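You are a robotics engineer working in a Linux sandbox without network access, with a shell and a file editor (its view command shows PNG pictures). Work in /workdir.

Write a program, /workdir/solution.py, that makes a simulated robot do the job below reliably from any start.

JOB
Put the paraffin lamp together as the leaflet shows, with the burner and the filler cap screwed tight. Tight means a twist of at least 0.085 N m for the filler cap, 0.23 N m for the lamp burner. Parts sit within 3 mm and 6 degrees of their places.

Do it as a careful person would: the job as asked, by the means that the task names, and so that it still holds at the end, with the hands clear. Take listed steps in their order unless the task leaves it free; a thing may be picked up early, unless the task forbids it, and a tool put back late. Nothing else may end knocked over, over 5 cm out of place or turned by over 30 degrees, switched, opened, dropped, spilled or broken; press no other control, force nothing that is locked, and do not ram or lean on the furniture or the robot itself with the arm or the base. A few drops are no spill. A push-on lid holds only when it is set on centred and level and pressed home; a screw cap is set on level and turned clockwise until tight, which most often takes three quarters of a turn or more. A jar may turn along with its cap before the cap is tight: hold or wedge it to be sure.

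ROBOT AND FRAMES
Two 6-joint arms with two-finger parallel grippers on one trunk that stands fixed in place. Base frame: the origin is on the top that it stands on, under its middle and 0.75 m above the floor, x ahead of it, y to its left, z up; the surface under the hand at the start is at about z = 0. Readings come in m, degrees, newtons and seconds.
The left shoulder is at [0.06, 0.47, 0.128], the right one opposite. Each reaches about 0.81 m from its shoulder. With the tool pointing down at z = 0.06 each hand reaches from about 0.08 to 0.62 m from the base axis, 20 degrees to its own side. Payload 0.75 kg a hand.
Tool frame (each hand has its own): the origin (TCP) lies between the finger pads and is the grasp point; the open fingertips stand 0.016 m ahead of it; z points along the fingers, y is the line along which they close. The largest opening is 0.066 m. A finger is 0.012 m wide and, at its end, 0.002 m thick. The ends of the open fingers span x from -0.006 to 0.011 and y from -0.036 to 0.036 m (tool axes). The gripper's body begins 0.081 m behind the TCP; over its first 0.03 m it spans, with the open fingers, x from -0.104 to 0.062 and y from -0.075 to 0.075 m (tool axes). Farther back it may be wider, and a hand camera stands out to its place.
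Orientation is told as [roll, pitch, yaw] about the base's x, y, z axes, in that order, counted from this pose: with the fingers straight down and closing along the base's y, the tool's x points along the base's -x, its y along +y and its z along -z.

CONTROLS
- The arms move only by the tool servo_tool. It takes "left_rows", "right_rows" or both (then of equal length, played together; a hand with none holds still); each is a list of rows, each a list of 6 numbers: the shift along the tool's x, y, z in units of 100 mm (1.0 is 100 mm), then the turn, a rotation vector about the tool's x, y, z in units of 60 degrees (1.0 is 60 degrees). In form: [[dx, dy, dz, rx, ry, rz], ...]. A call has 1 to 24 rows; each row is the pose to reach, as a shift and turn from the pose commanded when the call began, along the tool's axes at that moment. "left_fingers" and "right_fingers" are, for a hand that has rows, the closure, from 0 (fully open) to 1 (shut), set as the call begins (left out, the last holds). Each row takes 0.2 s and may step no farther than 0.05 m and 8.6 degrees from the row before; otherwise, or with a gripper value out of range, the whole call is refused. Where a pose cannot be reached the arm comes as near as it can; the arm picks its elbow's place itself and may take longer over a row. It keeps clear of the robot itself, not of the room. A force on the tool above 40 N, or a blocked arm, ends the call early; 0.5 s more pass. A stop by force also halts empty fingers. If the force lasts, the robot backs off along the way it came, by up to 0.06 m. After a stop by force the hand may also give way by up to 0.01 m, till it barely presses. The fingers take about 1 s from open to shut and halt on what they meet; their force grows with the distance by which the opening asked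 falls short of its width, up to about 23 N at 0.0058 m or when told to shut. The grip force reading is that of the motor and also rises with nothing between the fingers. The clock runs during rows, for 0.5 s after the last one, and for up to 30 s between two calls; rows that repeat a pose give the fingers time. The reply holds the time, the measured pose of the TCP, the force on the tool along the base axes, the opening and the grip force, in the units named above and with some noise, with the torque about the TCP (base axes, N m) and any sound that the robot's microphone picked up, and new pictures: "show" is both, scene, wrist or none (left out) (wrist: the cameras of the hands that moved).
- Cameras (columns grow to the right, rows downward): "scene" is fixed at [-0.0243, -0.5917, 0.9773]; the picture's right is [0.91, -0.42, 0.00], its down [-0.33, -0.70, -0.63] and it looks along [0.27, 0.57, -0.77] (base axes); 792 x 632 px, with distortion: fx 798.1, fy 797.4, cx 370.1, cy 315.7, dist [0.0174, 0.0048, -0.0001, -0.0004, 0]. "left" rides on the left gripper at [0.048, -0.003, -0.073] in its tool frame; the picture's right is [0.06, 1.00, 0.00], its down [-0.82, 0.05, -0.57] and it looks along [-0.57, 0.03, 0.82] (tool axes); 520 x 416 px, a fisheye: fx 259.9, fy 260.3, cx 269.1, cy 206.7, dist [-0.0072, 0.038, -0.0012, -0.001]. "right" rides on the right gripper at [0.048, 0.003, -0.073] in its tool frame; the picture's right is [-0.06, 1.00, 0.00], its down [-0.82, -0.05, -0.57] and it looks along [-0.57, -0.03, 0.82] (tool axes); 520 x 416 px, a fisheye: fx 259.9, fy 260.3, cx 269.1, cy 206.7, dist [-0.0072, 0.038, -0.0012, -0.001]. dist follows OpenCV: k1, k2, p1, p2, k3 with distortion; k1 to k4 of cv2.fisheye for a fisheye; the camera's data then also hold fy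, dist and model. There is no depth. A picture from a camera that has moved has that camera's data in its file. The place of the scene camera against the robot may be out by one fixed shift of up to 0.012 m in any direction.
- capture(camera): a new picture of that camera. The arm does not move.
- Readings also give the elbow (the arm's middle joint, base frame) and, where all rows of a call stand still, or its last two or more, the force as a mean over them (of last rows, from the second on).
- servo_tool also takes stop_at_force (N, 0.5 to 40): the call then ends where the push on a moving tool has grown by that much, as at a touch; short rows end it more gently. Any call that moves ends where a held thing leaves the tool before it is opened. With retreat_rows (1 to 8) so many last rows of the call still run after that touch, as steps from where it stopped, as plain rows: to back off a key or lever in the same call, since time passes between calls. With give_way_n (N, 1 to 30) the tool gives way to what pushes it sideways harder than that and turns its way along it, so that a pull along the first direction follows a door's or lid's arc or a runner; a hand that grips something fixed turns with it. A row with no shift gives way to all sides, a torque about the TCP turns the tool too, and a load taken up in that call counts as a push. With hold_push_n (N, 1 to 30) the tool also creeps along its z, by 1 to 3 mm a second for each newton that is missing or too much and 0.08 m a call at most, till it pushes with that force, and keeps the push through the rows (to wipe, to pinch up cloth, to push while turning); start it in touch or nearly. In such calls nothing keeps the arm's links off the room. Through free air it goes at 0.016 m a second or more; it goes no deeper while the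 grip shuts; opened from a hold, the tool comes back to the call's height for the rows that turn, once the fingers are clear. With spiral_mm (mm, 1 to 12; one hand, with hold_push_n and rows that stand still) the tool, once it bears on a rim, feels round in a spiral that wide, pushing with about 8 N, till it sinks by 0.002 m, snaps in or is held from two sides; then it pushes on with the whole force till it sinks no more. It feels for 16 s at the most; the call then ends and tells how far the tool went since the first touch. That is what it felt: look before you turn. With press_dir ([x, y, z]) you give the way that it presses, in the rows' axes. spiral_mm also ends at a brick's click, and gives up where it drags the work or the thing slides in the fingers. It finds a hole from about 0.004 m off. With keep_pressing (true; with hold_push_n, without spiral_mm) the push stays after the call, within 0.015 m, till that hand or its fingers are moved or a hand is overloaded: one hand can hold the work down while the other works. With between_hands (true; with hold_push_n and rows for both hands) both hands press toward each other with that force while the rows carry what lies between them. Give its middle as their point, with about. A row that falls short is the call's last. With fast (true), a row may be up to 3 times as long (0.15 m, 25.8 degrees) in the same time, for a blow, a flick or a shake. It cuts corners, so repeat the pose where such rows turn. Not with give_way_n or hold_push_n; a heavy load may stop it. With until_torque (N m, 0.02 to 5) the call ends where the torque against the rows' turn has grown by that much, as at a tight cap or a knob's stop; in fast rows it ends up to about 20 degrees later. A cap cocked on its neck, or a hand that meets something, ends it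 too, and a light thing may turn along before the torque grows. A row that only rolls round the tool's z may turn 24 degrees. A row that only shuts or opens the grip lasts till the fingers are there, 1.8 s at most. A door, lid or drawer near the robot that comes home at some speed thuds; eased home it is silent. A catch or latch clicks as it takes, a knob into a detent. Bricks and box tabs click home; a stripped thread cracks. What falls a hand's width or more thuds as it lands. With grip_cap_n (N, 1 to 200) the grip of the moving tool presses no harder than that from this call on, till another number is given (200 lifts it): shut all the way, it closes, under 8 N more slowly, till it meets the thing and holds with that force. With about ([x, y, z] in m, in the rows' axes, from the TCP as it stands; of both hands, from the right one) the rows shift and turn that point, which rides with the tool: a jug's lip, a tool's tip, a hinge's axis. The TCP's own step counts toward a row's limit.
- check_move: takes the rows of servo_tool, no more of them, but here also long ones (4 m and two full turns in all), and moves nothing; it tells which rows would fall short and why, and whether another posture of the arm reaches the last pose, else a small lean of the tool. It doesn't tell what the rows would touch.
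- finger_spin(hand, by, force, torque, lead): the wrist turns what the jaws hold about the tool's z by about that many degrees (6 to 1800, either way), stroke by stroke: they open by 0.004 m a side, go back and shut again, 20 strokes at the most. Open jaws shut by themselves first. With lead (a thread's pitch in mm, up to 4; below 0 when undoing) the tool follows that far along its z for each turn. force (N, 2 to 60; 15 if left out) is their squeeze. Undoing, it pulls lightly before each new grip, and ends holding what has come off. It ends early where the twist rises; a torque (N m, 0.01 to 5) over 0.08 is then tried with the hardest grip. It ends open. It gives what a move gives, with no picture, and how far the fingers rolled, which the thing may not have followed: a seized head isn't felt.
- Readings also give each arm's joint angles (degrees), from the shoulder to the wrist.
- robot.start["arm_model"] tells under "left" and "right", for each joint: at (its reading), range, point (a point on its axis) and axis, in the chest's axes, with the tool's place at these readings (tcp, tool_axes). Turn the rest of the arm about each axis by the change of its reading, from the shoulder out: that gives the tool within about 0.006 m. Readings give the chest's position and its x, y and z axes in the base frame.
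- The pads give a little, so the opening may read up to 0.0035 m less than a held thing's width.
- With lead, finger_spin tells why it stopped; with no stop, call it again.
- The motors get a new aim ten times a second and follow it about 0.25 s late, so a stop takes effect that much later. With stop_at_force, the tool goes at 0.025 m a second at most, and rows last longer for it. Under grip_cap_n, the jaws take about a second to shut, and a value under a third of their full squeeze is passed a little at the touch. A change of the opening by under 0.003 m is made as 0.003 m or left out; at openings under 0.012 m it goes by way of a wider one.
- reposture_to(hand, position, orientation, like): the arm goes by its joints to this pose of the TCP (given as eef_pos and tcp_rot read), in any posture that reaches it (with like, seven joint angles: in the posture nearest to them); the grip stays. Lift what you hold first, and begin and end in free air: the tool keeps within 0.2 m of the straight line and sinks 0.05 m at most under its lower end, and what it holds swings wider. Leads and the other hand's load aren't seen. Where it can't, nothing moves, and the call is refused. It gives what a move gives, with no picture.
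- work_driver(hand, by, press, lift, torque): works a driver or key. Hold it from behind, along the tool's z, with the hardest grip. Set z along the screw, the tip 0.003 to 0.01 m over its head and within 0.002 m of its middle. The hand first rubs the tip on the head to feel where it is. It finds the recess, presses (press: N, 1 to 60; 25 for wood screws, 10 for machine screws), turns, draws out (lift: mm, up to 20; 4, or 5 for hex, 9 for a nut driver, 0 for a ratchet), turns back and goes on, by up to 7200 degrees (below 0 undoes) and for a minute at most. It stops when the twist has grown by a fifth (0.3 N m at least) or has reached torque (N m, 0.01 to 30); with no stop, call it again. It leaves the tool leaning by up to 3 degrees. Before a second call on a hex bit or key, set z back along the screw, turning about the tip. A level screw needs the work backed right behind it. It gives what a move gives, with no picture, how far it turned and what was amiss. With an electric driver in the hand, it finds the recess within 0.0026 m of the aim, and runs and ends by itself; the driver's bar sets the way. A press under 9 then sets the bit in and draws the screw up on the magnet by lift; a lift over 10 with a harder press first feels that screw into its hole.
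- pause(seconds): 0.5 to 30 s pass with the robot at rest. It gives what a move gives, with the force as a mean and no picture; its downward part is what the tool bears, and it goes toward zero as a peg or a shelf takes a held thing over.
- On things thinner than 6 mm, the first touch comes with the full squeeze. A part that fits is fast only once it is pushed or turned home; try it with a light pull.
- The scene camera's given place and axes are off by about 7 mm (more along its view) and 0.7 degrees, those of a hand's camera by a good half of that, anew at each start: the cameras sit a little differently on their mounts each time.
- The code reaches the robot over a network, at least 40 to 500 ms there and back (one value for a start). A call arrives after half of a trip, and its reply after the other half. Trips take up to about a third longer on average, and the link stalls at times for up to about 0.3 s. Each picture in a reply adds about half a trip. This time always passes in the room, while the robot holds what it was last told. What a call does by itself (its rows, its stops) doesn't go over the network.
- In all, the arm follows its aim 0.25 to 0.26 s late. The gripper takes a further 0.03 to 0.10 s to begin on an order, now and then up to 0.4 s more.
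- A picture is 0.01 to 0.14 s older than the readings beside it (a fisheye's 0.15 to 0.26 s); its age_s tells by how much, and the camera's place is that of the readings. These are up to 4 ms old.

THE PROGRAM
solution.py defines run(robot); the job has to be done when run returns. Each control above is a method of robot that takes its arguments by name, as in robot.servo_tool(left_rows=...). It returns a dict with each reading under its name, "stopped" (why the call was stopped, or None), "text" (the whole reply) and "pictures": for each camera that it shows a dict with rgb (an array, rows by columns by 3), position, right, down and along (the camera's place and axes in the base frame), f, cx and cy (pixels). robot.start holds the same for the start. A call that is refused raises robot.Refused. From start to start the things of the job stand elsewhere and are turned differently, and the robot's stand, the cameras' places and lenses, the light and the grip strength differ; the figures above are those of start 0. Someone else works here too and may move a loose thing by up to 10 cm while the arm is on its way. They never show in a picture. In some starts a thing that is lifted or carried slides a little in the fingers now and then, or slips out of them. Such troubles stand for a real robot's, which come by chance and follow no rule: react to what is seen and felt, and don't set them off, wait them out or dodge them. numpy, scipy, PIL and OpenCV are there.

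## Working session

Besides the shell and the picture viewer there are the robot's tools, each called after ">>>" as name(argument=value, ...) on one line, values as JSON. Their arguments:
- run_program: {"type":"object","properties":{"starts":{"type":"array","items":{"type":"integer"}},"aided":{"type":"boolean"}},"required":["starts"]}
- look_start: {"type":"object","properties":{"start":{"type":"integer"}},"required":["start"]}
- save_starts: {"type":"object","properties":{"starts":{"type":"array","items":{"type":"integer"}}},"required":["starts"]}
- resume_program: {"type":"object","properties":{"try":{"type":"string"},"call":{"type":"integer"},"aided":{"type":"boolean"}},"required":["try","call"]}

Start 0 reads:
clock: 0.0
left_eef_pos: [0.3001, 0.2926, 0.3236]
left_tcp_rot: [0.4, 0.4, 0.0]
left_ft_force: [-0.6, 0.4, 0.0]
left_moment: [0.0, -0.01, 0.0]
left_opening: 0.0661
left_gripper_force: 0.0
left_joint angles: [36.5, -8.5, 0.0, 81.1, 0.0, 108.0, 36.5]
left_elbow: [0.0723, 0.461, 0.434]
right_eef_pos: [0.3003, -0.4698, 0.3263]
right_tcp_rot: [-0.1, 0.4, 0.2]
right_ft_force: [0.3, 0.6, 0.4]
right_moment: [-0.02, 0.04, 0.0]
right_opening: 0.0661
right_gripper_force: 0.1
right_joint angles: [0.0, -19.3, 0.0, 90.8, -0.1, 108.9, -0.2]
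right_elbow: [0.0169, -0.47, 0.4311]
chest position: [-0.0001, -0.0001, 0.1279]
chest axes: [[1.0, 0.0, 0.0], [0.0, 1.0, 0.0], [0.0, 0.0, 1.0]]
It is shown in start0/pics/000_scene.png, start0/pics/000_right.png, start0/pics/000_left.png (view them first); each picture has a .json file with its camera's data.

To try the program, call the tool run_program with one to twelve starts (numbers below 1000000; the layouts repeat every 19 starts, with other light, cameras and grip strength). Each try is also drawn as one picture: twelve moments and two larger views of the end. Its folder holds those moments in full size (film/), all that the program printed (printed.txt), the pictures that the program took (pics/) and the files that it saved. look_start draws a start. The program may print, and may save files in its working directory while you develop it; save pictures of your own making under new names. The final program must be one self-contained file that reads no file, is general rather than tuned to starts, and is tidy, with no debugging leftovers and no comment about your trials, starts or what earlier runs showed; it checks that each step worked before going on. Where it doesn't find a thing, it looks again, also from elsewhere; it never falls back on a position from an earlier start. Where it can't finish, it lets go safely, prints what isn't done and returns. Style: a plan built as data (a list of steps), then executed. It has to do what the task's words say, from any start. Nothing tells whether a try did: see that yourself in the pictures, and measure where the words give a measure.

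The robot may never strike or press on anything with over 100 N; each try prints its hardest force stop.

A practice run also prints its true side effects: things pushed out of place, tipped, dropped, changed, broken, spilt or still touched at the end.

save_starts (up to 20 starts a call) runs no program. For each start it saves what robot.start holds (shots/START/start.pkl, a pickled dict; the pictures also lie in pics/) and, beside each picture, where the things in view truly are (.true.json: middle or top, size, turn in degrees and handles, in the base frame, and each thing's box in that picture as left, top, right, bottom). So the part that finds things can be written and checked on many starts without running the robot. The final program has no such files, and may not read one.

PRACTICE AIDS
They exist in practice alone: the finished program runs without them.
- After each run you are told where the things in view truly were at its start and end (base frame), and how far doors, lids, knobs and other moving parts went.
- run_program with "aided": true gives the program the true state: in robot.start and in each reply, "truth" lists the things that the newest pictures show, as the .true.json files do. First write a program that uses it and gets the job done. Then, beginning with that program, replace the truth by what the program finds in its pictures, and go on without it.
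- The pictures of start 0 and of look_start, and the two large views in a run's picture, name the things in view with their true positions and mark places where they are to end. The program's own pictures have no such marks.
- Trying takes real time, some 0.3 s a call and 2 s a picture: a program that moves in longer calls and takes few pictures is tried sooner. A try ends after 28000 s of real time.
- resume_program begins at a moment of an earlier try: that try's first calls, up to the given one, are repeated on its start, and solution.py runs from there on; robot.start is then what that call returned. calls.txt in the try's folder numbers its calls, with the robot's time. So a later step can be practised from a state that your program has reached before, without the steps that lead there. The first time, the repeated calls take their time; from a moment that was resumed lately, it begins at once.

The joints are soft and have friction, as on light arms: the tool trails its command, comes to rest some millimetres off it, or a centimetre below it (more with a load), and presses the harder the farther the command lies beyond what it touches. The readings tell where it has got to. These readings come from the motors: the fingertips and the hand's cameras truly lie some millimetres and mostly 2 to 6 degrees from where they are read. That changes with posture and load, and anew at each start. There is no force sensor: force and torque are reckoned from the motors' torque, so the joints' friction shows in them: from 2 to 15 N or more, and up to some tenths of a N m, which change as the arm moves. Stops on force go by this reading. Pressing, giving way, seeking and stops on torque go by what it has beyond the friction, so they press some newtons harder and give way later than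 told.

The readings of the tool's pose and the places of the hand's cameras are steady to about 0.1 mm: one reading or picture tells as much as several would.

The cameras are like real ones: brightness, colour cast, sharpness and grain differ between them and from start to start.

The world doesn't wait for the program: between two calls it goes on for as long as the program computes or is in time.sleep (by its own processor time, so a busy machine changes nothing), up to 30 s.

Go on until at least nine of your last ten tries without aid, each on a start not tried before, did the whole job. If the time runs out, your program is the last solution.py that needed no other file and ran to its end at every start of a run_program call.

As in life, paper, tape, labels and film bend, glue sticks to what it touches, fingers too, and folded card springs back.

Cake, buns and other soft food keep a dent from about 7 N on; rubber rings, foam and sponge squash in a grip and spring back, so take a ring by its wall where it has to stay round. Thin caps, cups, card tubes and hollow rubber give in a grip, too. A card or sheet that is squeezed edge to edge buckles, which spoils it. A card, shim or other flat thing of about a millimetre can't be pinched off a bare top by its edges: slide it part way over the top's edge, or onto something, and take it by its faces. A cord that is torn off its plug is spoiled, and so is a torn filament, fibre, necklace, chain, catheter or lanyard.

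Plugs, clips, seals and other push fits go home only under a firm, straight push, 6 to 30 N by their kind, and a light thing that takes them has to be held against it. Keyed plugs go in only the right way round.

```bash
cd /workdir; ls -laR . | head -50; for f in start0/pics/*.json; do echo $f; cat $f; echo; done; nproc; free -g; python3 -c "import numpy, scipy, cv2, PIL; print(numpy.__version__, scipy.__version__, cv2.__version__, PIL.__version__)"; python3 --version; pip list 2>/dev/null
```

```text
.:
total 16
drwxr-xr-x  4 agent agent 4096 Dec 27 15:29 .
drwxr-xr-x 22 root  root  4096 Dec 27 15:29 ..
drwxr-xr-x  2 agent agent 4096 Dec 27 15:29 pics
drwxr-xr-x  3 agent agent 4096 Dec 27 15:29 start0

./pics:
total 8
drwxr-xr-x 2 agent agent 4096 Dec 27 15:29 .
drwxr-xr-x 4 agent agent 4096 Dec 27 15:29 ..

./start0:
total 12
drwxr-xr-x 3 agent agent 4096 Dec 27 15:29 .
drwxr-xr-x 4 agent agent 4096 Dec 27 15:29 ..
drwxr-xr-x 2 agent agent 4096 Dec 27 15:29 pics

./start0/pics:
total 1400
drwxr-xr-x 2 agent agent   4096 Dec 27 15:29 .
drwxr-xr-x 3 agent agent   4096 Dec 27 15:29 ..
-rw-r--r-- 1 agent agent    273 Jan  1  1970 000_left.json
-rw-r--r-- 1 agent agent 308214 Jan  1  1970 000_left.png
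-rw-r--r-- 1 agent agent    277 Jan  1  1970 000_right.json
-rw-r--r-- 1 agent agent 285039 Jan  1  1970 000_right.png
-rw-r--r-- 1 agent agent    278 Jan  1  1970 000_scene.json
-rw-r--r-- 1 agent agent 813606 Jan  1  1970 000_scene.png
start0/pics/000_left.json
{"position": [0.2539, 0.2898, 0.3972], "right": [-0.0602, 0.9981, 0.0072], "down": [0.8202, 0.0453, 0.5703], "along": [0.5689, 0.0402, -0.8214], "f": 259.9, "cx": 269.1, "cy": 206.7, "fy": 260.3, "dist": [-0.0072, 0.038, -0.0012, -0.001], "model": "fisheye", "age_s": 0.19}
start0/pics/000_right.json
{"position": [0.2523, -0.4686, 0.3996], "right": [0.0571, 0.9984, -0.0014], "down": [0.8205, -0.0462, 0.5698], "along": [0.5688, -0.0337, -0.8218], "f": 259.9, "cx": 269.1, "cy": 206.7, "fy": 260.3, "dist": [-0.0072, 0.038, -0.0012, -0.001], "model": "fisheye", "age_s": 0.181}
start0/pics/000_scene.json
{"position": [-0.0243, -0.5917, 0.9773], "right": [0.9057, -0.424, 0.0], "down": [-0.3283, -0.7013, -0.6328], "along": [0.2683, 0.5731, -0.7743], "f": 798.1, "cx": 370.1, "cy": 315.7, "fy": 797.4, "dist": [0.0174, 0.0048, -0.0001, -0.0004, 0], "model": "radial", "age_s": 0.022}
2
               total        used        free      shared  buff/cache   available
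Mem:               3           0           3           0           0           3
Swap:              0           0           0
2.3.5 1.16.1 4.12.0 12.3.0
Python 3.13.15
```

View /workdir/start0/pics/000_scene.png

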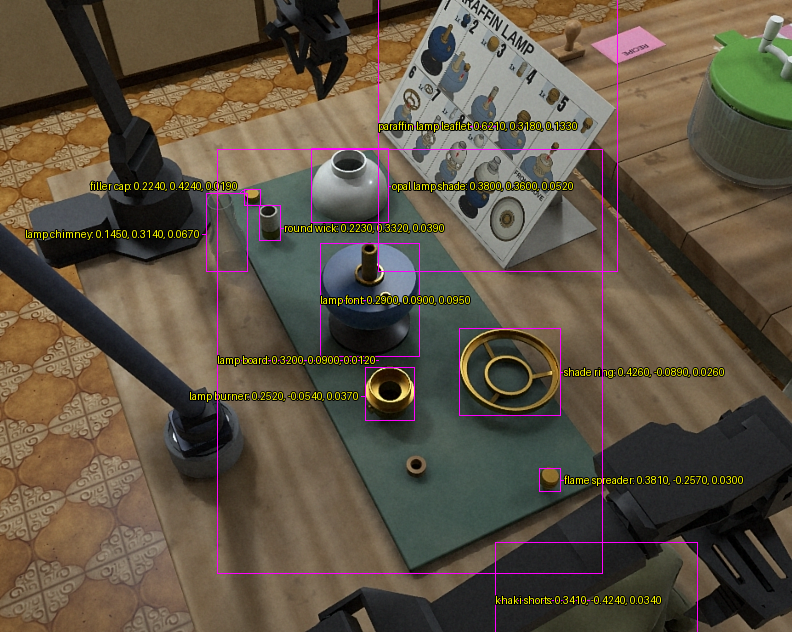

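View /workdir/start0/pics/000_right.png

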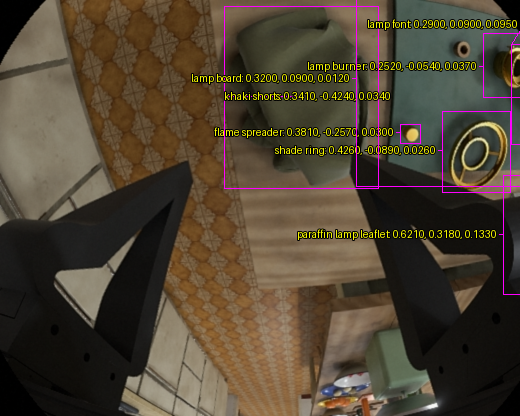

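View /workdir/start0/pics/000_left.png

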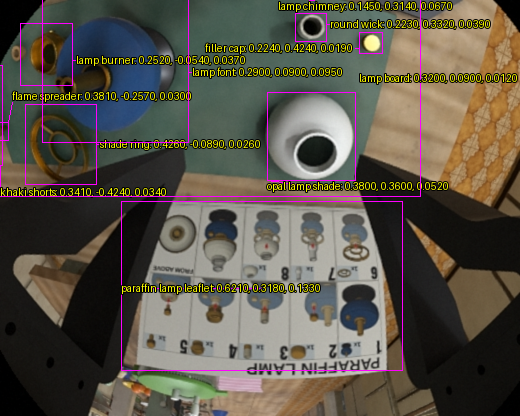

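>>> save_starts(starts=[0,1,2,3,4,5,6,7,8,9,10,11,12,13,14,15,16,17,18])

```text
shots/0: start.pkl, pics/000_scene.true.json, pics/000_right.true.json, pics/000_left.true.json
shots/1: start.pkl, pics/000_scene.true.json, pics/000_right.true.json, pics/000_left.true.json
shots/2: start.pkl, pics/000_scene.true.json, pics/000_right.true.json, pics/000_left.true.json
shots/3: start.pkl, pics/000_scene.true.json, pics/000_right.true.json, pics/000_left.true.json
shots/4: start.pkl, pics/000_scene.true.json, pics/000_right.true.json, pics/000_left.true.json
shots/5: start.pkl, pics/000_scene.true.json, pics/000_right.true.json, pics/000_left.true.json
shots/6: start.pkl, pics/000_scene.true.json, pics/000_right.true.json, pics/000_left.true.json
shots/7: start.pkl, pics/000_scene.true.json, pics/000_right.true.json, pics/000_left.true.json
shots/8: start.pkl, pics/000_scene.true.json, pics/000_right.true.json, pics/000_left.true.json
shots/9: start.pkl, pics/000_scene.true.json, pics/000_right.true.json, pics/000_left.true.json
shots/10: start.pkl, pics/000_scene.true.json, pics/000_right.true.json, pics/000_left.true.json
shots/11: start.pkl, pics/000_scene.true.json, pics/000_right.true.json, pics/000_left.true.json
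shots/12: start.pkl, pics/000_scene.true.json, pics/000_right.true.json, pics/000_left.true.json
shots/13: start.pkl, pics/000_scene.true.json, pics/000_right.true.json, pics/000_left.true.json
shots/14: start.pkl, pics/000_scene.true.json, pics/000_right.true.json, pics/000_left.true.json
shots/15: start.pkl, pics/000_scene.true.json, pics/000_right.true.json, pics/000_left.true.json
shots/16: start.pkl, pics/000_scene.true.json, pics/000_right.true.json, pics/000_left.true.json
shots/17: start.pkl, pics/000_scene.true.json, pics/000_right.true.json, pics/000_left.true.json
shots/18: start.pkl, pics/000_scene.true.json, pics/000_right.true.json, pics/000_left.true.json
```

```bash
cd /workdir; ls -R shots | head -40; cat shots/0/pics/*scene.true.json
```

```text
shots:
0
1
10
11
12
13
14
15
16
17
18
2
3
4
5
6
7
8
9

shots/0:
pics
start.pkl

shots/0/pics:
000_left.json
000_left.png
000_left.true.json
000_right.json
000_right.png
000_right.true.json
000_scene.json
000_scene.png
000_scene.true.json

shots/1:
pics
start.pkl

{"time_s": 0.0, "things": [{"name": "round wick", "centre": [0.223, 0.332, 0.039], "size": [0.03, 0.03, 0.053], "yaw": 4.0, "tilt": 0, "foot_top_z": [0.012, 0.065], "box": [259, 205, 280, 240]}, {"name": "flame spreader", "centre": [0.381, -0.257, 0.03], "size": [0.024, 0.024, 0.035], "yaw": 115.0, "tilt": 0, "foot_top_z": [0.012, 0.047], "box": [539, 468, 560, 491]}, {"name": "shade ring", "centre": [0.426, -0.089, 0.026], "size": [0.141, 0.141, 0.028], "yaw": 64.0, "tilt": 0, "foot_top_z": [0.012, 0.04], "box": [459, 328, 560, 415]}, {"name": "lamp chimney", "centre": [0.145, 0.314, 0.067], "size": [0.058, 0.055, 0.134], "yaw": -162.0, "tilt": 0, "foot_top_z": [0.0, 0.134], "box": [206, 193, 247, 271]}, {"name": "opal lamp shade", "centre": [0.38, 0.36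, 0.052], "size": [0.132, 0.129, 0.08], "yaw": -90.0, "tilt": 0, "foot_top_z": [0.012, 0.092], "box": [311, 148, 388, 222]}, {"name": "filler cap", "centre": [0.224, 0.424, 0.019], "size": [0.025, 0.025, 0.014], "yaw": 106.0, "tilt": 0, "foot_top_z": [0.012, 0.026], "box": [244, 189, 260, 205]}, {"name": "lamp burner", "centre": [0.252, -0.054, 0.037], "size": [0.068, 0.07, 0.05], "yaw": -79.0, "tilt": 0, "foot_top_z": [0.012, 0.062], "box": [365, 367, 414, 420]}, {"name": "khaki shorts", "centre": [0.341, -0.424, 0.034], "corners": [[0.192, -0.386, 0.002], [0.217, -0.505, 0.003], [0.446, -0.479, 0.001], [0.415, -0.331, 0.034]], "top_z": 0.115, "own_corners": [[0.351, -0.378, 0.001], [0.222, -0.387, 0.001], [0.223, -0.491, 0.006], [0.371, -0.517, 0.002]], "lies_open": 0.18, "neck": [0.265, -0.444, 0.001], "box": [495, 542, 697, 654]}, {"name": "lamp font", "centre": [0.29, 0.09, 0.095], "size": [0.142, 0.142, 0.165], "yaw": -90.0, "tilt": 0, "foot_top_z": [0.012, 0.177], "box": [320, 243, 419, 356]}, {"name": "lamp board", "centre": [0.32, 0.09, 0.012], "size": [0.74, 0.3, 0.024], "yaw": -90.0, "tilt": 0, "foot_top_z": [0.0, 0.024], "box": [217, 149, 602, 573]}, {"name": "paraffin lamp leaflet", "centre": [0.621, 0.318, 0.133], "size": [0.42, 0.193, 0.265], "yaw": -87.0, "tilt": 0, "foot_top_z": [0.0, 0.265], "box": [378, -22, 617, 271]}]}
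```

```bash
cd /workdir; cat > show_truth.py <<'E'
import json,pickle,sys
import numpy as np
for s in range(19):
    t=json.load(open(f'shots/{s}/pics/000_scene.true.json'))
    print('start',s)
    for th in t['things']:
        print('   ',th['name'],th['centre'],th.get('size'),th.get('yaw'),th.get('foot_top_z'))
E
python3 show_truth.py | head -150; python3 -c "
import pickle
s=pickle.load(open('shots/0/start.pkl','rb'))
for k,v in s.items():
    if k=='pictures':
        for c,p in v.items(): print(c,{a:(b if a!='rgb' else b.shape) for a,b in p.items()})
    else: print(k,v)
"
```

```text
start 0
    round wick [0.223, 0.332, 0.039] [0.03, 0.03, 0.053] 4.0 [0.012, 0.065]
    flame spreader [0.381, -0.257, 0.03] [0.024, 0.024, 0.035] 115.0 [0.012, 0.047]
    shade ring [0.426, -0.089, 0.026] [0.141, 0.141, 0.028] 64.0 [0.012, 0.04]
    lamp chimney [0.145, 0.314, 0.067] [0.058, 0.055, 0.134] -162.0 [0.0, 0.134]
    opal lamp shade [0.38, 0.36, 0.052] [0.132, 0.129, 0.08] -90.0 [0.012, 0.092]
    filler cap [0.224, 0.424, 0.019] [0.025, 0.025, 0.014] 106.0 [0.012, 0.026]
    lamp burner [0.252, -0.054, 0.037] [0.068, 0.07, 0.05] -79.0 [0.012, 0.062]
    khaki shorts [0.341, -0.424, 0.034] None None None
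    lamp font [0.29, 0.09, 0.095] [0.142, 0.142, 0.165] -90.0 [0.012, 0.177]
    lamp board [0.32, 0.09, 0.012] [0.74, 0.3, 0.024] -90.0 [0.0, 0.024]
    paraffin lamp leaflet [0.621, 0.318, 0.133] [0.42, 0.193, 0.265] -87.0 [0.0, 0.265]
start 1
    round wick [0.146, -0.045, 0.027] [0.03, 0.03, 0.053] -167.0 [0.0, 0.053]
    flame spreader [0.48, -0.053, 0.018] [0.024, 0.024, 0.035] 56.0 [0.0, 0.035]
    shade ring [0.465, -0.179, 0.026] [0.141, 0.141, 0.028] 178.0 [0.012, 0.04]
    lamp chimney [0.432, 0.154, 0.079] [0.058, 0.055, 0.134] -156.0 [0.012, 0.146]
    opal lamp shade [0.348, 0.399, 0.052] [0.132, 0.129, 0.08] 161.0 [0.012, 0.092]
    filler cap [0.254, 0.237, 0.019] [0.025, 0.025, 0.014] 165.0 [0.012, 0.026]
    lamp burner [0.313, -0.266, 0.037] [0.068, 0.07, 0.05] -163.0 [0.012, 0.062]
    lamp font [0.29, 0.04, 0.095] [0.142, 0.142, 0.165] -90.0 [0.012, 0.177]
    lamp board [0.32, 0.04, 0.012] [0.74, 0.3, 0.024] -90.0 [0.0, 0.024]
    khaki shorts [0.341, -0.474, 0.034] None None None
    paraffin lamp leaflet [0.612, 0.324, 0.133] [0.42, 0.193, 0.265] -89.0 [0.0, 0.265]
start 2
    round wick [0.417, -0.01, 0.039] [0.03, 0.03, 0.053] -39.0 [0.012, 0.065]
    flame spreader [0.395, -0.119, 0.03] [0.024, 0.024, 0.035] 178.0 [0.012, 0.047]
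    shade ring [0.373, -0.26, 0.026] [0.141, 0.141, 0.028] 14.0 [0.012, 0.04]
    lamp chimney [0.063, 0.114, 0.026] [0.058, 0.055, 0.134] 108.0 [-0.017, 0.069]
    opal lamp shade [0.38, 0.31, 0.052] [0.132, 0.129, 0.08] -90.0 [0.012, 0.092]
    filler cap [0.155, 0.279, 0.007] [0.025, 0.025, 0.014] 23.0 [0.0, 0.014]
    lamp burner [0.15, 0.183, 0.032] [0.068, 0.07, 0.05] 143.0 [-0.007, 0.07]
    lamp font [0.29, 0.04, 0.095] [0.142, 0.142, 0.165] -90.0 [0.012, 0.177]
    lamp board [0.32, 0.04, 0.012] [0.74, 0.3, 0.024] -90.0 [0.0, 0.024]
    paraffin lamp leaflet [0.617, 0.305, 0.133] [0.42, 0.193, 0.265] -87.0 [0.0, 0.265]
start 3
    round wick [0.136, 0.317, 0.015] [0.03, 0.03, 0.053] 90.0 [-0.004, 0.033]
    flame spreader [0.371, -0.125, 0.03] [0.024, 0.024, 0.035] -91.0 [0.012, 0.047]
    shade ring [0.395, -0.26, 0.026] [0.141, 0.141, 0.028] -168.0 [0.012, 0.04]
    lamp chimney [0.211, 0.176, 0.079] [0.058, 0.055, 0.134] -135.0 [0.012, 0.146]
    opal lamp shade [0.363, 0.318, 0.052] [0.132, 0.129, 0.08] 119.0 [0.012, 0.092]
    filler cap [0.403, 0.142, 0.019] [0.025, 0.025, 0.014] 42.0 [0.012, 0.026]
    lamp burner [0.49, -0.081, 0.032] [0.068, 0.07, 0.05] -170.0 [-0.004, 0.068]
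    lamp font [0.29, 0.04, 0.095] [0.142, 0.142, 0.165] -90.0 [0.012, 0.177]
    khaki shorts [0.341, -0.474, 0.034] None None None
    lamp board [0.32, 0.04, 0.012] [0.74, 0.3, 0.024] -90.0 [0.0, 0.024]
    paraffin lamp leaflet [0.619, 0.287, 0.133] [0.42, 0.193, 0.265] -88.0 [0.0, 0.265]
start 4
    round wick [0.452, -0.006, 0.039] [0.03, 0.03, 0.053] -179.0 [0.012, 0.065]
    flame spreader [0.149, -0.049, 0.018] [0.024, 0.024, 0.035] -169.0 [0.0, 0.035]
    shade ring [0.43, -0.202, 0.026] [0.141, 0.141, 0.028] -40.0 [0.012, 0.04]
    lamp chimney [0.209, 0.37, 0.079] [0.058, 0.055, 0.134] 45.0 [0.012, 0.146]
    opal lamp shade [0.347, 0.33, 0.052] [0.132, 0.129, 0.08] 103.0 [0.012, 0.092]
    filler cap [0.128, 0.233, 0.007] [0.025, 0.025, 0.014] -43.0 [0.0, 0.014]
    lamp burner [0.259, -0.11, 0.037] [0.068, 0.07, 0.05] -90.0 [0.012, 0.062]
    lamp font [0.29, 0.04, 0.095] [0.142, 0.142, 0.165] -90.0 [0.012, 0.177]
    lamp board [0.32, 0.04, 0.012] [0.74, 0.3, 0.024] -90.0 [0.0, 0.024]
    paraffin lamp leaflet [0.622, 0.276, 0.133] [0.42, 0.193, 0.265] -81.0 [0.0, 0.265]
    khaki shorts [0.341, -0.474, 0.034] None None None
start 5
    round wick [0.22, 0.358, 0.039] [0.03, 0.03, 0.053] 59.0 [0.012, 0.065]
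    flame spreader [0.431, -0.139, 0.03] [0.024, 0.024, 0.035] -174.0 [0.012, 0.047]
    shade ring [0.389, -0.294, 0.026] [0.141, 0.141, 0.028] -177.0 [0.012, 0.04]
    lamp chimney [0.601, 0.009, 0.026] [0.058, 0.055, 0.134] -88.0 [-0.008, 0.06]
    opal lamp shade [0.38, 0.31, 0.052] [0.132, 0.129, 0.08] -90.0 [0.012, 0.092]
    filler cap [0.206, 0.305, 0.019] [0.025, 0.025, 0.014] -109.0 [0.012, 0.026]
    lamp burner [0.154, -0.269, 0.033] [0.068, 0.07, 0.05] -139.0 [-0.009, 0.074]
    lamp font [0.29, 0.04, 0.095] [0.142, 0.142, 0.165] -90.0 [0.012, 0.177]
    lamp board [0.32, 0.04, 0.012] [0.74, 0.3, 0.024] -90.0 [0.0, 0.024]
    paraffin lamp leaflet [0.622, 0.28, 0.133] [0.42, 0.193, 0.265] -90.0 [0.0, 0.265]
start 6
    round wick [0.195, 0.222, 0.039] [0.03, 0.03, 0.053] -4.0 [0.012, 0.065]
    flame spreader [0.255, -0.086, 0.03] [0.024, 0.024, 0.035] -86.0 [0.012, 0.047]
    shade ring [0.418, -0.249, 0.026] [0.141, 0.141, 0.028] -20.0 [0.012, 0.04]
    lamp chimney [0.422, 0.167, 0.079] [0.058, 0.055, 0.134] 104.0 [0.012, 0.146]
    opal lamp shade [0.302, 0.388, 0.052] [0.132, 0.129, 0.08] -89.0 [0.012, 0.092]
    filler cap [0.141, 0.042, 0.007] [0.025, 0.025, 0.014] -113.0 [0.0, 0.014]
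    lamp burner [0.426, -0.093, 0.037] [0.068, 0.07, 0.05] -109.0 [0.012, 0.062]
    lamp font [0.29, 0.04, 0.095] [0.142, 0.142, 0.165] -90.0 [0.012, 0.177]
    lamp board [0.32, 0.04, 0.012] [0.74, 0.3, 0.024] -90.0 [0.0, 0.024]
    paraffin lamp leaflet [0.617, 0.286, 0.133] [0.42, 0.193, 0.265] -98.0 [0.0, 0.265]
start 7
    round wick [0.346, 0.184, 0.039] [0.03, 0.03, 0.053] 115.0 [0.012, 0.065]
    flame spreader [0.073, 0.092, 0.012] [0.024, 0.024, 0.035] 89.0 [-0.002, 0.026]
    shade ring [0.447, -0.14, 0.026] [0.141, 0.141, 0.028] 158.0 [0.012, 0.04]
    lamp chimney [0.432, 0.172, 0.079] [0.058, 0.055, 0.134] -111.0 [0.012, 0.146]
    opal lamp shade [0.383, 0.401, 0.052] [0.132, 0.129, 0.08] 71.0 [0.012, 0.092]
    filler cap [0.179, 0.018, 0.019] [0.025, 0.025, 0.014] -163.0 [0.012, 0.026]
    lamp burner [0.196, -0.255, 0.037] [0.068, 0.07, 0.05] -162.0 [0.012, 0.062]
    lamp font [0.29, 0.04, 0.095] [0.142, 0.142, 0.165] -90.0 [0.012, 0.177]
    lamp board [0.32, 0.04, 0.012] [0.74, 0.3, 0.024] -90.0 [0.0, 0.024]
    paraffin lamp leaflet [0.592, 0.279, 0.133] [0.42, 0.193, 0.265] -91.0 [0.0, 0.265]
start 8
    round wick [0.191, 0.243, 0.039] [0.03, 0.03, 0.053] 69.0 [0.012, 0.065]
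    flame spreader [0.224, -0.27, 0.03] [0.024, 0.024, 0.035] -42.0 [0.012, 0.047]
    shade ring [0.466, -0.267, 0.026] [0.141, 0.141, 0.028] 142.0 [0.012, 0.04]
    lamp chimney [0.428, 0.112, 0.079] [0.058, 0.055, 0.134] -139.0 [0.012, 0.146]
    opal lamp shade [0.353, 0.324, 0.052] [0.132, 0.129, 0.08] -95.0 [0.012, 0.092]
    filler cap [0.256, 0.191, 0.019] [0.025, 0.025, 0.014] -167.0 [0.012, 0.026]
    lamp burner [0.488, -0.09, 0.032] [0.068, 0.07, 0.05] 22.0 [-0.007, 0.071]
    lamp font [0.29, 0.04, 0.095] [0.142, 0.142, 0.165] -90.0 [0.012, 0.177]
    lamp board [0.32, 0.04, 0.012] [0.74, 0.3, 0.024] -90.0 [0.0, 0.024]
    paraffin lamp leaflet [0.627, 0.317, 0.133] [0.42, 0.193, 0.265] -80.0 [0.0, 0.265]
start 9
    round wick [0.145, 0.191, 0.027] [0.03, 0.03, 0.053] 18.0 [0.0, 0.053]
    flame spreader [0.425, -0.309, 0.03] [0.024, 0.024, 0.035] -114.0 [0.012, 0.047]
    shade ring [0.448, -0.174, 0.026] [0.141, 0.141, 0.028] 48.0 [0.012, 0.04]
    lamp chimney [0.234, 0.293, 0.079] [0.058, 0.055, 0.134] -37.0 [0.012, 0.146]
    opal lamp shade [0.39, 0.246, 0.052] [0.132, 0.129, 0.08] -80.0 [0.012, 0.092]
    filler cap [0.4, 0.08, 0.019] [0.025, 0.025, 0.014] 113.0 [0.012, 0.026]
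    lamp burner [0.242, -0.297, 0.037] [0.068, 0.07, 0.05] -2.0 [0.012, 0.062]
    lamp font [0.29, 0.04, 0.095] [0.142, 0.142, 0.165] -90.0 [0.012, 0.177]
    lamp board [0.32, 0.04, 0.012] [0.74, 0.3, 0.024] -90.0 [0.0, 0.024]
    khaki shorts [0.341, -0.473, 0.034] None None None
    paraffin lamp leaflet [0.602, 0.307, 0.133] [0.42, 0.193, 0.265] -85.0 [0.0, 0.265]
start 10
    round wick [0.141, 0.236, 0.027] [0.03, 0.03, 0.053] 33.0 [0.0, 0.053]
    flame spreader [0.418, 0.105, 0.03] [0.024, 0.024, 0.035] 151.0 [0.012, 0.047]
    shade ring [0.42, -0.2, 0.026] [0.141, 0.141, 0.028] -12.0 [0.012, 0.04]
    lamp chimney [0.594, 0.002, 0.026] [0.058, 0.055, 0.134] 77.0 [-0.008, 0.06]
    opal lamp shade [0.351, 0.348, 0.052] [0.132, 0.129, 0.08] 178.0 [0.012, 0.092]
    filler cap [0.178, 0.181, 0.019] [0.025, 0.025, 0.014] -117.0 [0.012, 0.026]
    lamp burner [0.151, 0.055, 0.032] [0.068, 0.07, 0.05] 101.0 [-0.005, 0.069]
    khaki shorts [0.341, -0.424, 0.034] None None None
    paraffin lamp leaflet [0.599, 0.375, 0.133] [0.42, 0.193, 0.265] -86.0 [0.0, 0.265]
    lamp font [0.29, 0.09, 0.095] [0.142, 0.142, 0.165] -90.0 [0.012, 0.177]
    lamp board [0.32, 0.09, 0.012] [0.74, 0.3, 0.024] -90.0 [0.0, 0.024]
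start 11
    round wick [0.227, 0.393, 0.039] [0.03, 0.03, 0.053] -29.0 [0.012, 0.065]
    flame spreader [0.286, -0.272, 0.03] [0.024, 0.024, 0.035] 39.0 [0.012, 0.047]
    shade ring [0.412, -0.267, 0.026] [0.141, 0.141, 0.028] 77.0 [0.012, 0.04]
    lamp chimney [0.388, 0.225, 0.079] [0.058, 0.055, 0.134] -165.0 [0.012, 0.146]
    opal lamp shade [0.261, 0.267, 0.052] [0.132, 0.129, 0.08] -77.0 [0.012, 0.092]
    filler cap [0.186, 0.136, 0.019] [0.025, 0.025, 0.014] 24.0 [0.012, 0.026]
    lamp burner [0.177, -0.132, 0.037] [0.068, 0.07, 0.05] -111.0 [0.012, 0.062]
    lamp font [0.29, 0.04, 0.095] [0.142, 0.142, 0.165] -90.0 [0.012, 0.177]
    lamp board [0.32, 0.04, 0.012] [0.74, 0.3, 0.024] -90.0 [0.0, 0.024]
    paraffin lamp leaflet [0.591, 0.298, 0.133] [0.42, 0.193, 0.265] -90.0 [0.0, 0.265]
start 12
    round wick [0.127, -0.071, 0.015] [0.03, 0.03, 0.053] 89.0 [-0.007, 0.036]
    flame spreader [0.323, -0.093, 0.03] [0.024, 0.024, 0.035] 156.0 [0.012, 0.047]
    shade ring [0.442, -0.173, 0.026] [0.141, 0.141, 0.028] 72.0 [0.012, 0.04]
    lamp chimney [0.141, 0.264, 0.067] [0.058, 0.055, 0.134] 131.0 [0.0, 0.134]
    opal lamp shade [0.344, 0.291, 0.052] [0.132, 0.129, 0.08] -180.0 [0.012, 0.092]
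    filler cap [0.415, 0.104, 0.019] [0.025, 0.025, 0.014] 16.0 [0.012, 0.026]
    lamp burner [0.151, -0.24, 0.032] [0.068, 0.07, 0.05] 105.0 [-0.006, 0.069]
    lamp font [0.29, 0.04, 0.095] [0.142, 0.142, 0.165] -90.0 [0.012, 0.177]
    lamp board [0.32, 0.04, 0.012] [0.74, 0.3, 0.024] -90.0 [0.0, 0.024]
    khaki shorts [0.341, -0.474, 0.034] None None None
    paraffin lamp leaflet [0.615, 0.295, 0.133] [0.42, 0.193, 0.265] -87.0 [0.0, 0.265]
stopped None
text clock: 0.0
left_eef_pos: [0.3001, 0.2926, 0.3236]
left_tcp_rot: [0.4, 0.4, 0.0]
left_ft_force: [-0.6, 0.4, 0.0]
left_moment: [0.0, -0.01, 0.0]
left_opening: 0.0661
left_gripper_force: 0.0
left_joint angles: [36.5, -8.5, 0.0, 81.1, 0.0, 108.0, 36.5]
left_elbow: [0.0723, 0.461, 0.434]
right_eef_pos: [0.3003, -0.4698, 0.3263]
right_tcp_rot: [-0.1, 0.4, 0.2]
right_ft_force: [0.3, 0.6, 0.4]
right_moment: [-0.02, 0.04, 0.0]
right_opening: 0.0661
right_gripper_force: 0.1
right_joint angles: [0.0, -19.3, 0.0, 90.8, -0.1, 108.9, -0.2]
right_elbow: [0.0169, -0.47, 0.4311]
chest position: [-0.0001, -0.0001, 0.1279]
chest axes: [[1.0, 0.0, 0.0], [0.0, 1.0, 0.0], [0.0, 0.0, 1.0]]
clock 0.0
left_eef_pos [0.3001, 0.2926, 0.3236]
left_tcp_rot [0.4, 0.4, 0.0]
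left_ft_force [-0.6, 0.4, 0.0]
left_moment [0.0, -0.01, 0.0]
left_opening 0.0661
left_gripper_force 0.0
left_joint angles [36.5, -8.5, 0.0, 81.1, 0.0, 108.0, 36.5]
left_elbow [0.0723, 0.461, 0.434]
right_eef_pos [0.3003, -0.4698, 0.3263]
right_tcp_rot [-0.1, 0.4, 0.2]
right_ft_force [0.3, 0.6, 0.4]
right_moment [-0.02, 0.04, 0.0]
right_opening 0.0661
right_gripper_force 0.1
right_joint angles [0.0, -19.3, 0.0, 90.8, -0.1, 108.9, -0.2]
right_elbow [0.0169, -0.47, 0.4311]
chest position [-0.0001, -0.0001, 0.1279]
chest axes [[1.0, 0.0, 0.0], [0.0, 1.0, 0.0], [0.0, 0.0, 1.0]]
scene {'position': array([-0.0243, -0.5917,  0.9773]), 'right': array([ 0.9057, -0.424 ,  0.    ]), 'down': array([-0.3283, -0.7013, -0.6328]), 'along': array([ 0.2683,  0.5731, -0.7743]), 'f': 798.1, 'cx': 370.1, 'cy': 315.7, 'fy': 797.4, 'dist': array([ 0.0174,  0.0048, -0.0001, -0.0004,  0.    ]), 'model': 'radial', 'age_s': 0.022, 'rgb': (632, 792, 3)}
right {'position': array([ 0.2523, -0.4686,  0.3996]), 'right': array([ 0.0571,  0.9984, -0.0014]), 'down': array([ 0.8205, -0.0462,  0.5698]), 'along': array([ 0.5688, -0.0337, -0.8218]), 'f': 259.9, 'cx': 269.1, 'cy': 206.7, 'fy': 260.3, 'dist': array([-0.0072,  0.038 , -0.0012, -0.001 ]), 'model': 'fisheye', 'age_s': 0.181, 'rgb': (416, 520, 3)}
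left {'position': array([0.2539, 0.2898, 0.3972]), 'right': array([-0.0602,  0.9981,  0.0072]), 'down': array([0.8202, 0.0453, 0.5703]), 'along': array([ 0.5689,  0.0402, -0.8214]), 'f': 259.9, 'cx': 269.1, 'cy': 206.7, 'fy': 260.3, 'dist': array([-0.0072,  0.038 , -0.0012, -0.001 ]), 'model': 'fisheye', 'age_s': 0.19, 'rgb': (416, 520, 3)}
arm_model {'left': {'at': [36.51, -8.55, 0.0, 81.13, -0.03, 108.0, 36.5], 'range': [[-175.0, 175.0], [-104.0, 70.0], [0.0, 0.0], [2.0, 178.0], [-175.0, 175.0], [-105.0, 126.0], [-175.0, 175.0]], 'point': [[0.06, 0.47, -0.048], [0.06, 0.47, 0.0], [0.06, 0.47, 0.0], [0.0715, 0.4615, 0.3056], [0.2249, 0.3479, 0.3654], [0.3016, 0.2912, 0.3954], [0.3008, 0.2919, 0.2906]], 'axis': [[0.0, 0.0, -1.0], [0.595, 0.8037, 0.0], [0.0, 0.0, 0.0], [0.595, 0.8037, 0.0], [-0.7669, 0.5677, -0.2994], [0.5948, 0.8038, 0.0005], [0.0078, -0.0064, 0.9999]], 'slides': [False, False, False, False, False, False, False], 'tcp': [0.3001, 0.2925, 0.1956], 'tool_axes': [[-1.0, -0.0007, 0.007], [-0.0007, 1.0, 0.0065], [-0.007, 0.0064, -1.0]]}, 'right': {'at': [0.05, -19.27, 0.0, 90.8, -0.09, 108.93, -0.21], 'range': [[-175.0, 175.0], [-104.0, 70.0], [0.0, 0.0], [2.0, 178.0], [-175.0, 175.0], [-105.0, 126.0], [-175.0, 175.0]], 'point': [[0.06, -0.47, -0.048], [0.06, -0.47, 0.0], [0.06, -0.47, 0.0], [0.0172, -0.47, 0.3029], [0.2069, -0.4699, 0.3662], [0.3018, -0.4698, 0.3979], [0.3009, -0.47, 0.2932]], 'axis': [[0.0, 0.0, 1.0], [-0.0008, 1.0, 0.0], [0.0, 0.0, 0.0], [-0.0008, 1.0, 0.0], [0.9485, 0.0008, 0.3168], [-0.0003, 1.0, -0.0014], [-0.008, -0.0014, -1.0]], 'slides': [False, False, False, False, False, False, False], 'tcp': [0.3002, -0.4701, 0.1982], 'tool_axes': [[-1.0, -0.0032, 0.0072], [-0.0032, 1.0, -0.0014], [-0.0072, -0.0014, -1.0]]}}
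```

```bash
cd /workdir; mkdir -p tmp; python3 -c "
import cv2,numpy as np
ims=[cv2.imread(f'shots/{s}/pics/000_scene.png') for s in range(19)]
print([i.shape for i in ims])
for k in range(0,19,4):
    g=ims[k:k+4]
    g=[cv2.resize(i,(792,632)) for i in g]
    while len(g)<4: g.append(np.zeros_like(g[0]))
    cv2.imwrite(f'tmp/m{k}.png',np.vstack([np.hstack(g[:2]),np.hstack(g[2:])]))
"
```

```text
[(632, 792, 3), (632, 792, 3), (632, 792, 3), (632, 792, 3), (632, 792, 3), (632, 792, 3), (632, 792, 3), (632, 792, 3), (632, 792, 3), (632, 792, 3), (632, 792, 3), (632, 792, 3), (632, 792, 3), (632, 792, 3), (632, 792, 3), (632, 792, 3), (632, 792, 3), (632, 792, 3), (632, 792, 3)]
```

View /workdir/tmp/m0.png

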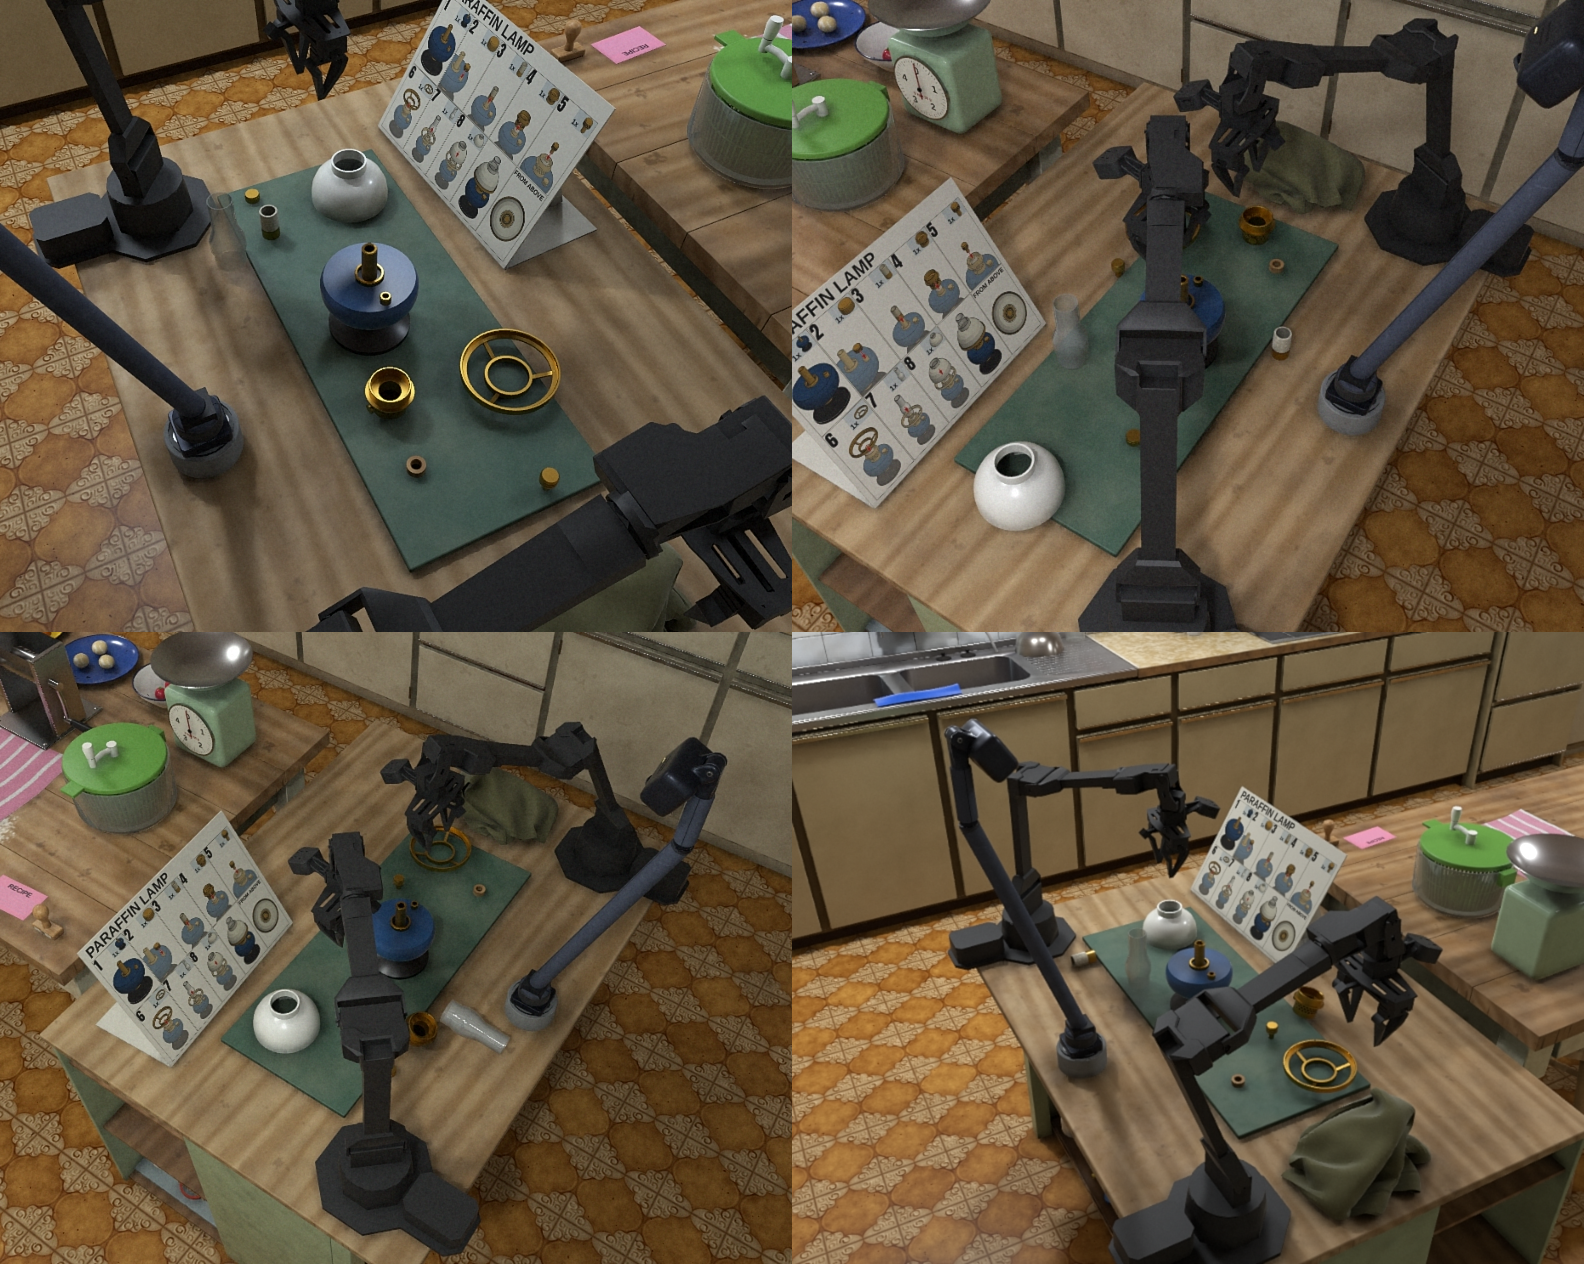

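>>> look_start(start=1)

```text
clock: 0.0
left_eef_pos: [0.2774, 0.0855, 0.2842]
left_tcp_rot: [0.6, 0.3, -0.1]
left_ft_force: [0.4, -0.2, 1.0]
left_moment: [0.01, -0.01, 0.0]
left_opening: 0.0661
left_gripper_force: 0.1
left_joint angles: [60.5, 20.2, 0.0, 51.4, 0.0, 109.1, 60.4]
left_elbow: [0.1381, 0.331, 0.3889]
right_eef_pos: [0.269, -0.1077, 0.2843]
right_tcp_rot: [-0.6, 0.3, 0.1]
right_ft_force: [-0.7, -0.5, -0.4]
right_moment: [-0.06, 0.0, 0.01]
right_opening: 0.0661
right_gripper_force: 0.0
right_joint angles: [60.0, 14.2, 0.0, 60.4, 0.0, 106.1, 59.9]
right_elbow: [0.126, -0.3559, 0.404]
chest position: [0.0, 0.0, 0.1281]
chest axes: [[1.0, 0.0, 0.0], [0.0, 1.0, 0.0], [0.0, 0.0, 1.0]]
pictures: runs/002_start1/pics/000_scene.png, runs/002_start1/pics/000_right.png, runs/002_start1/pics/000_left.png
```

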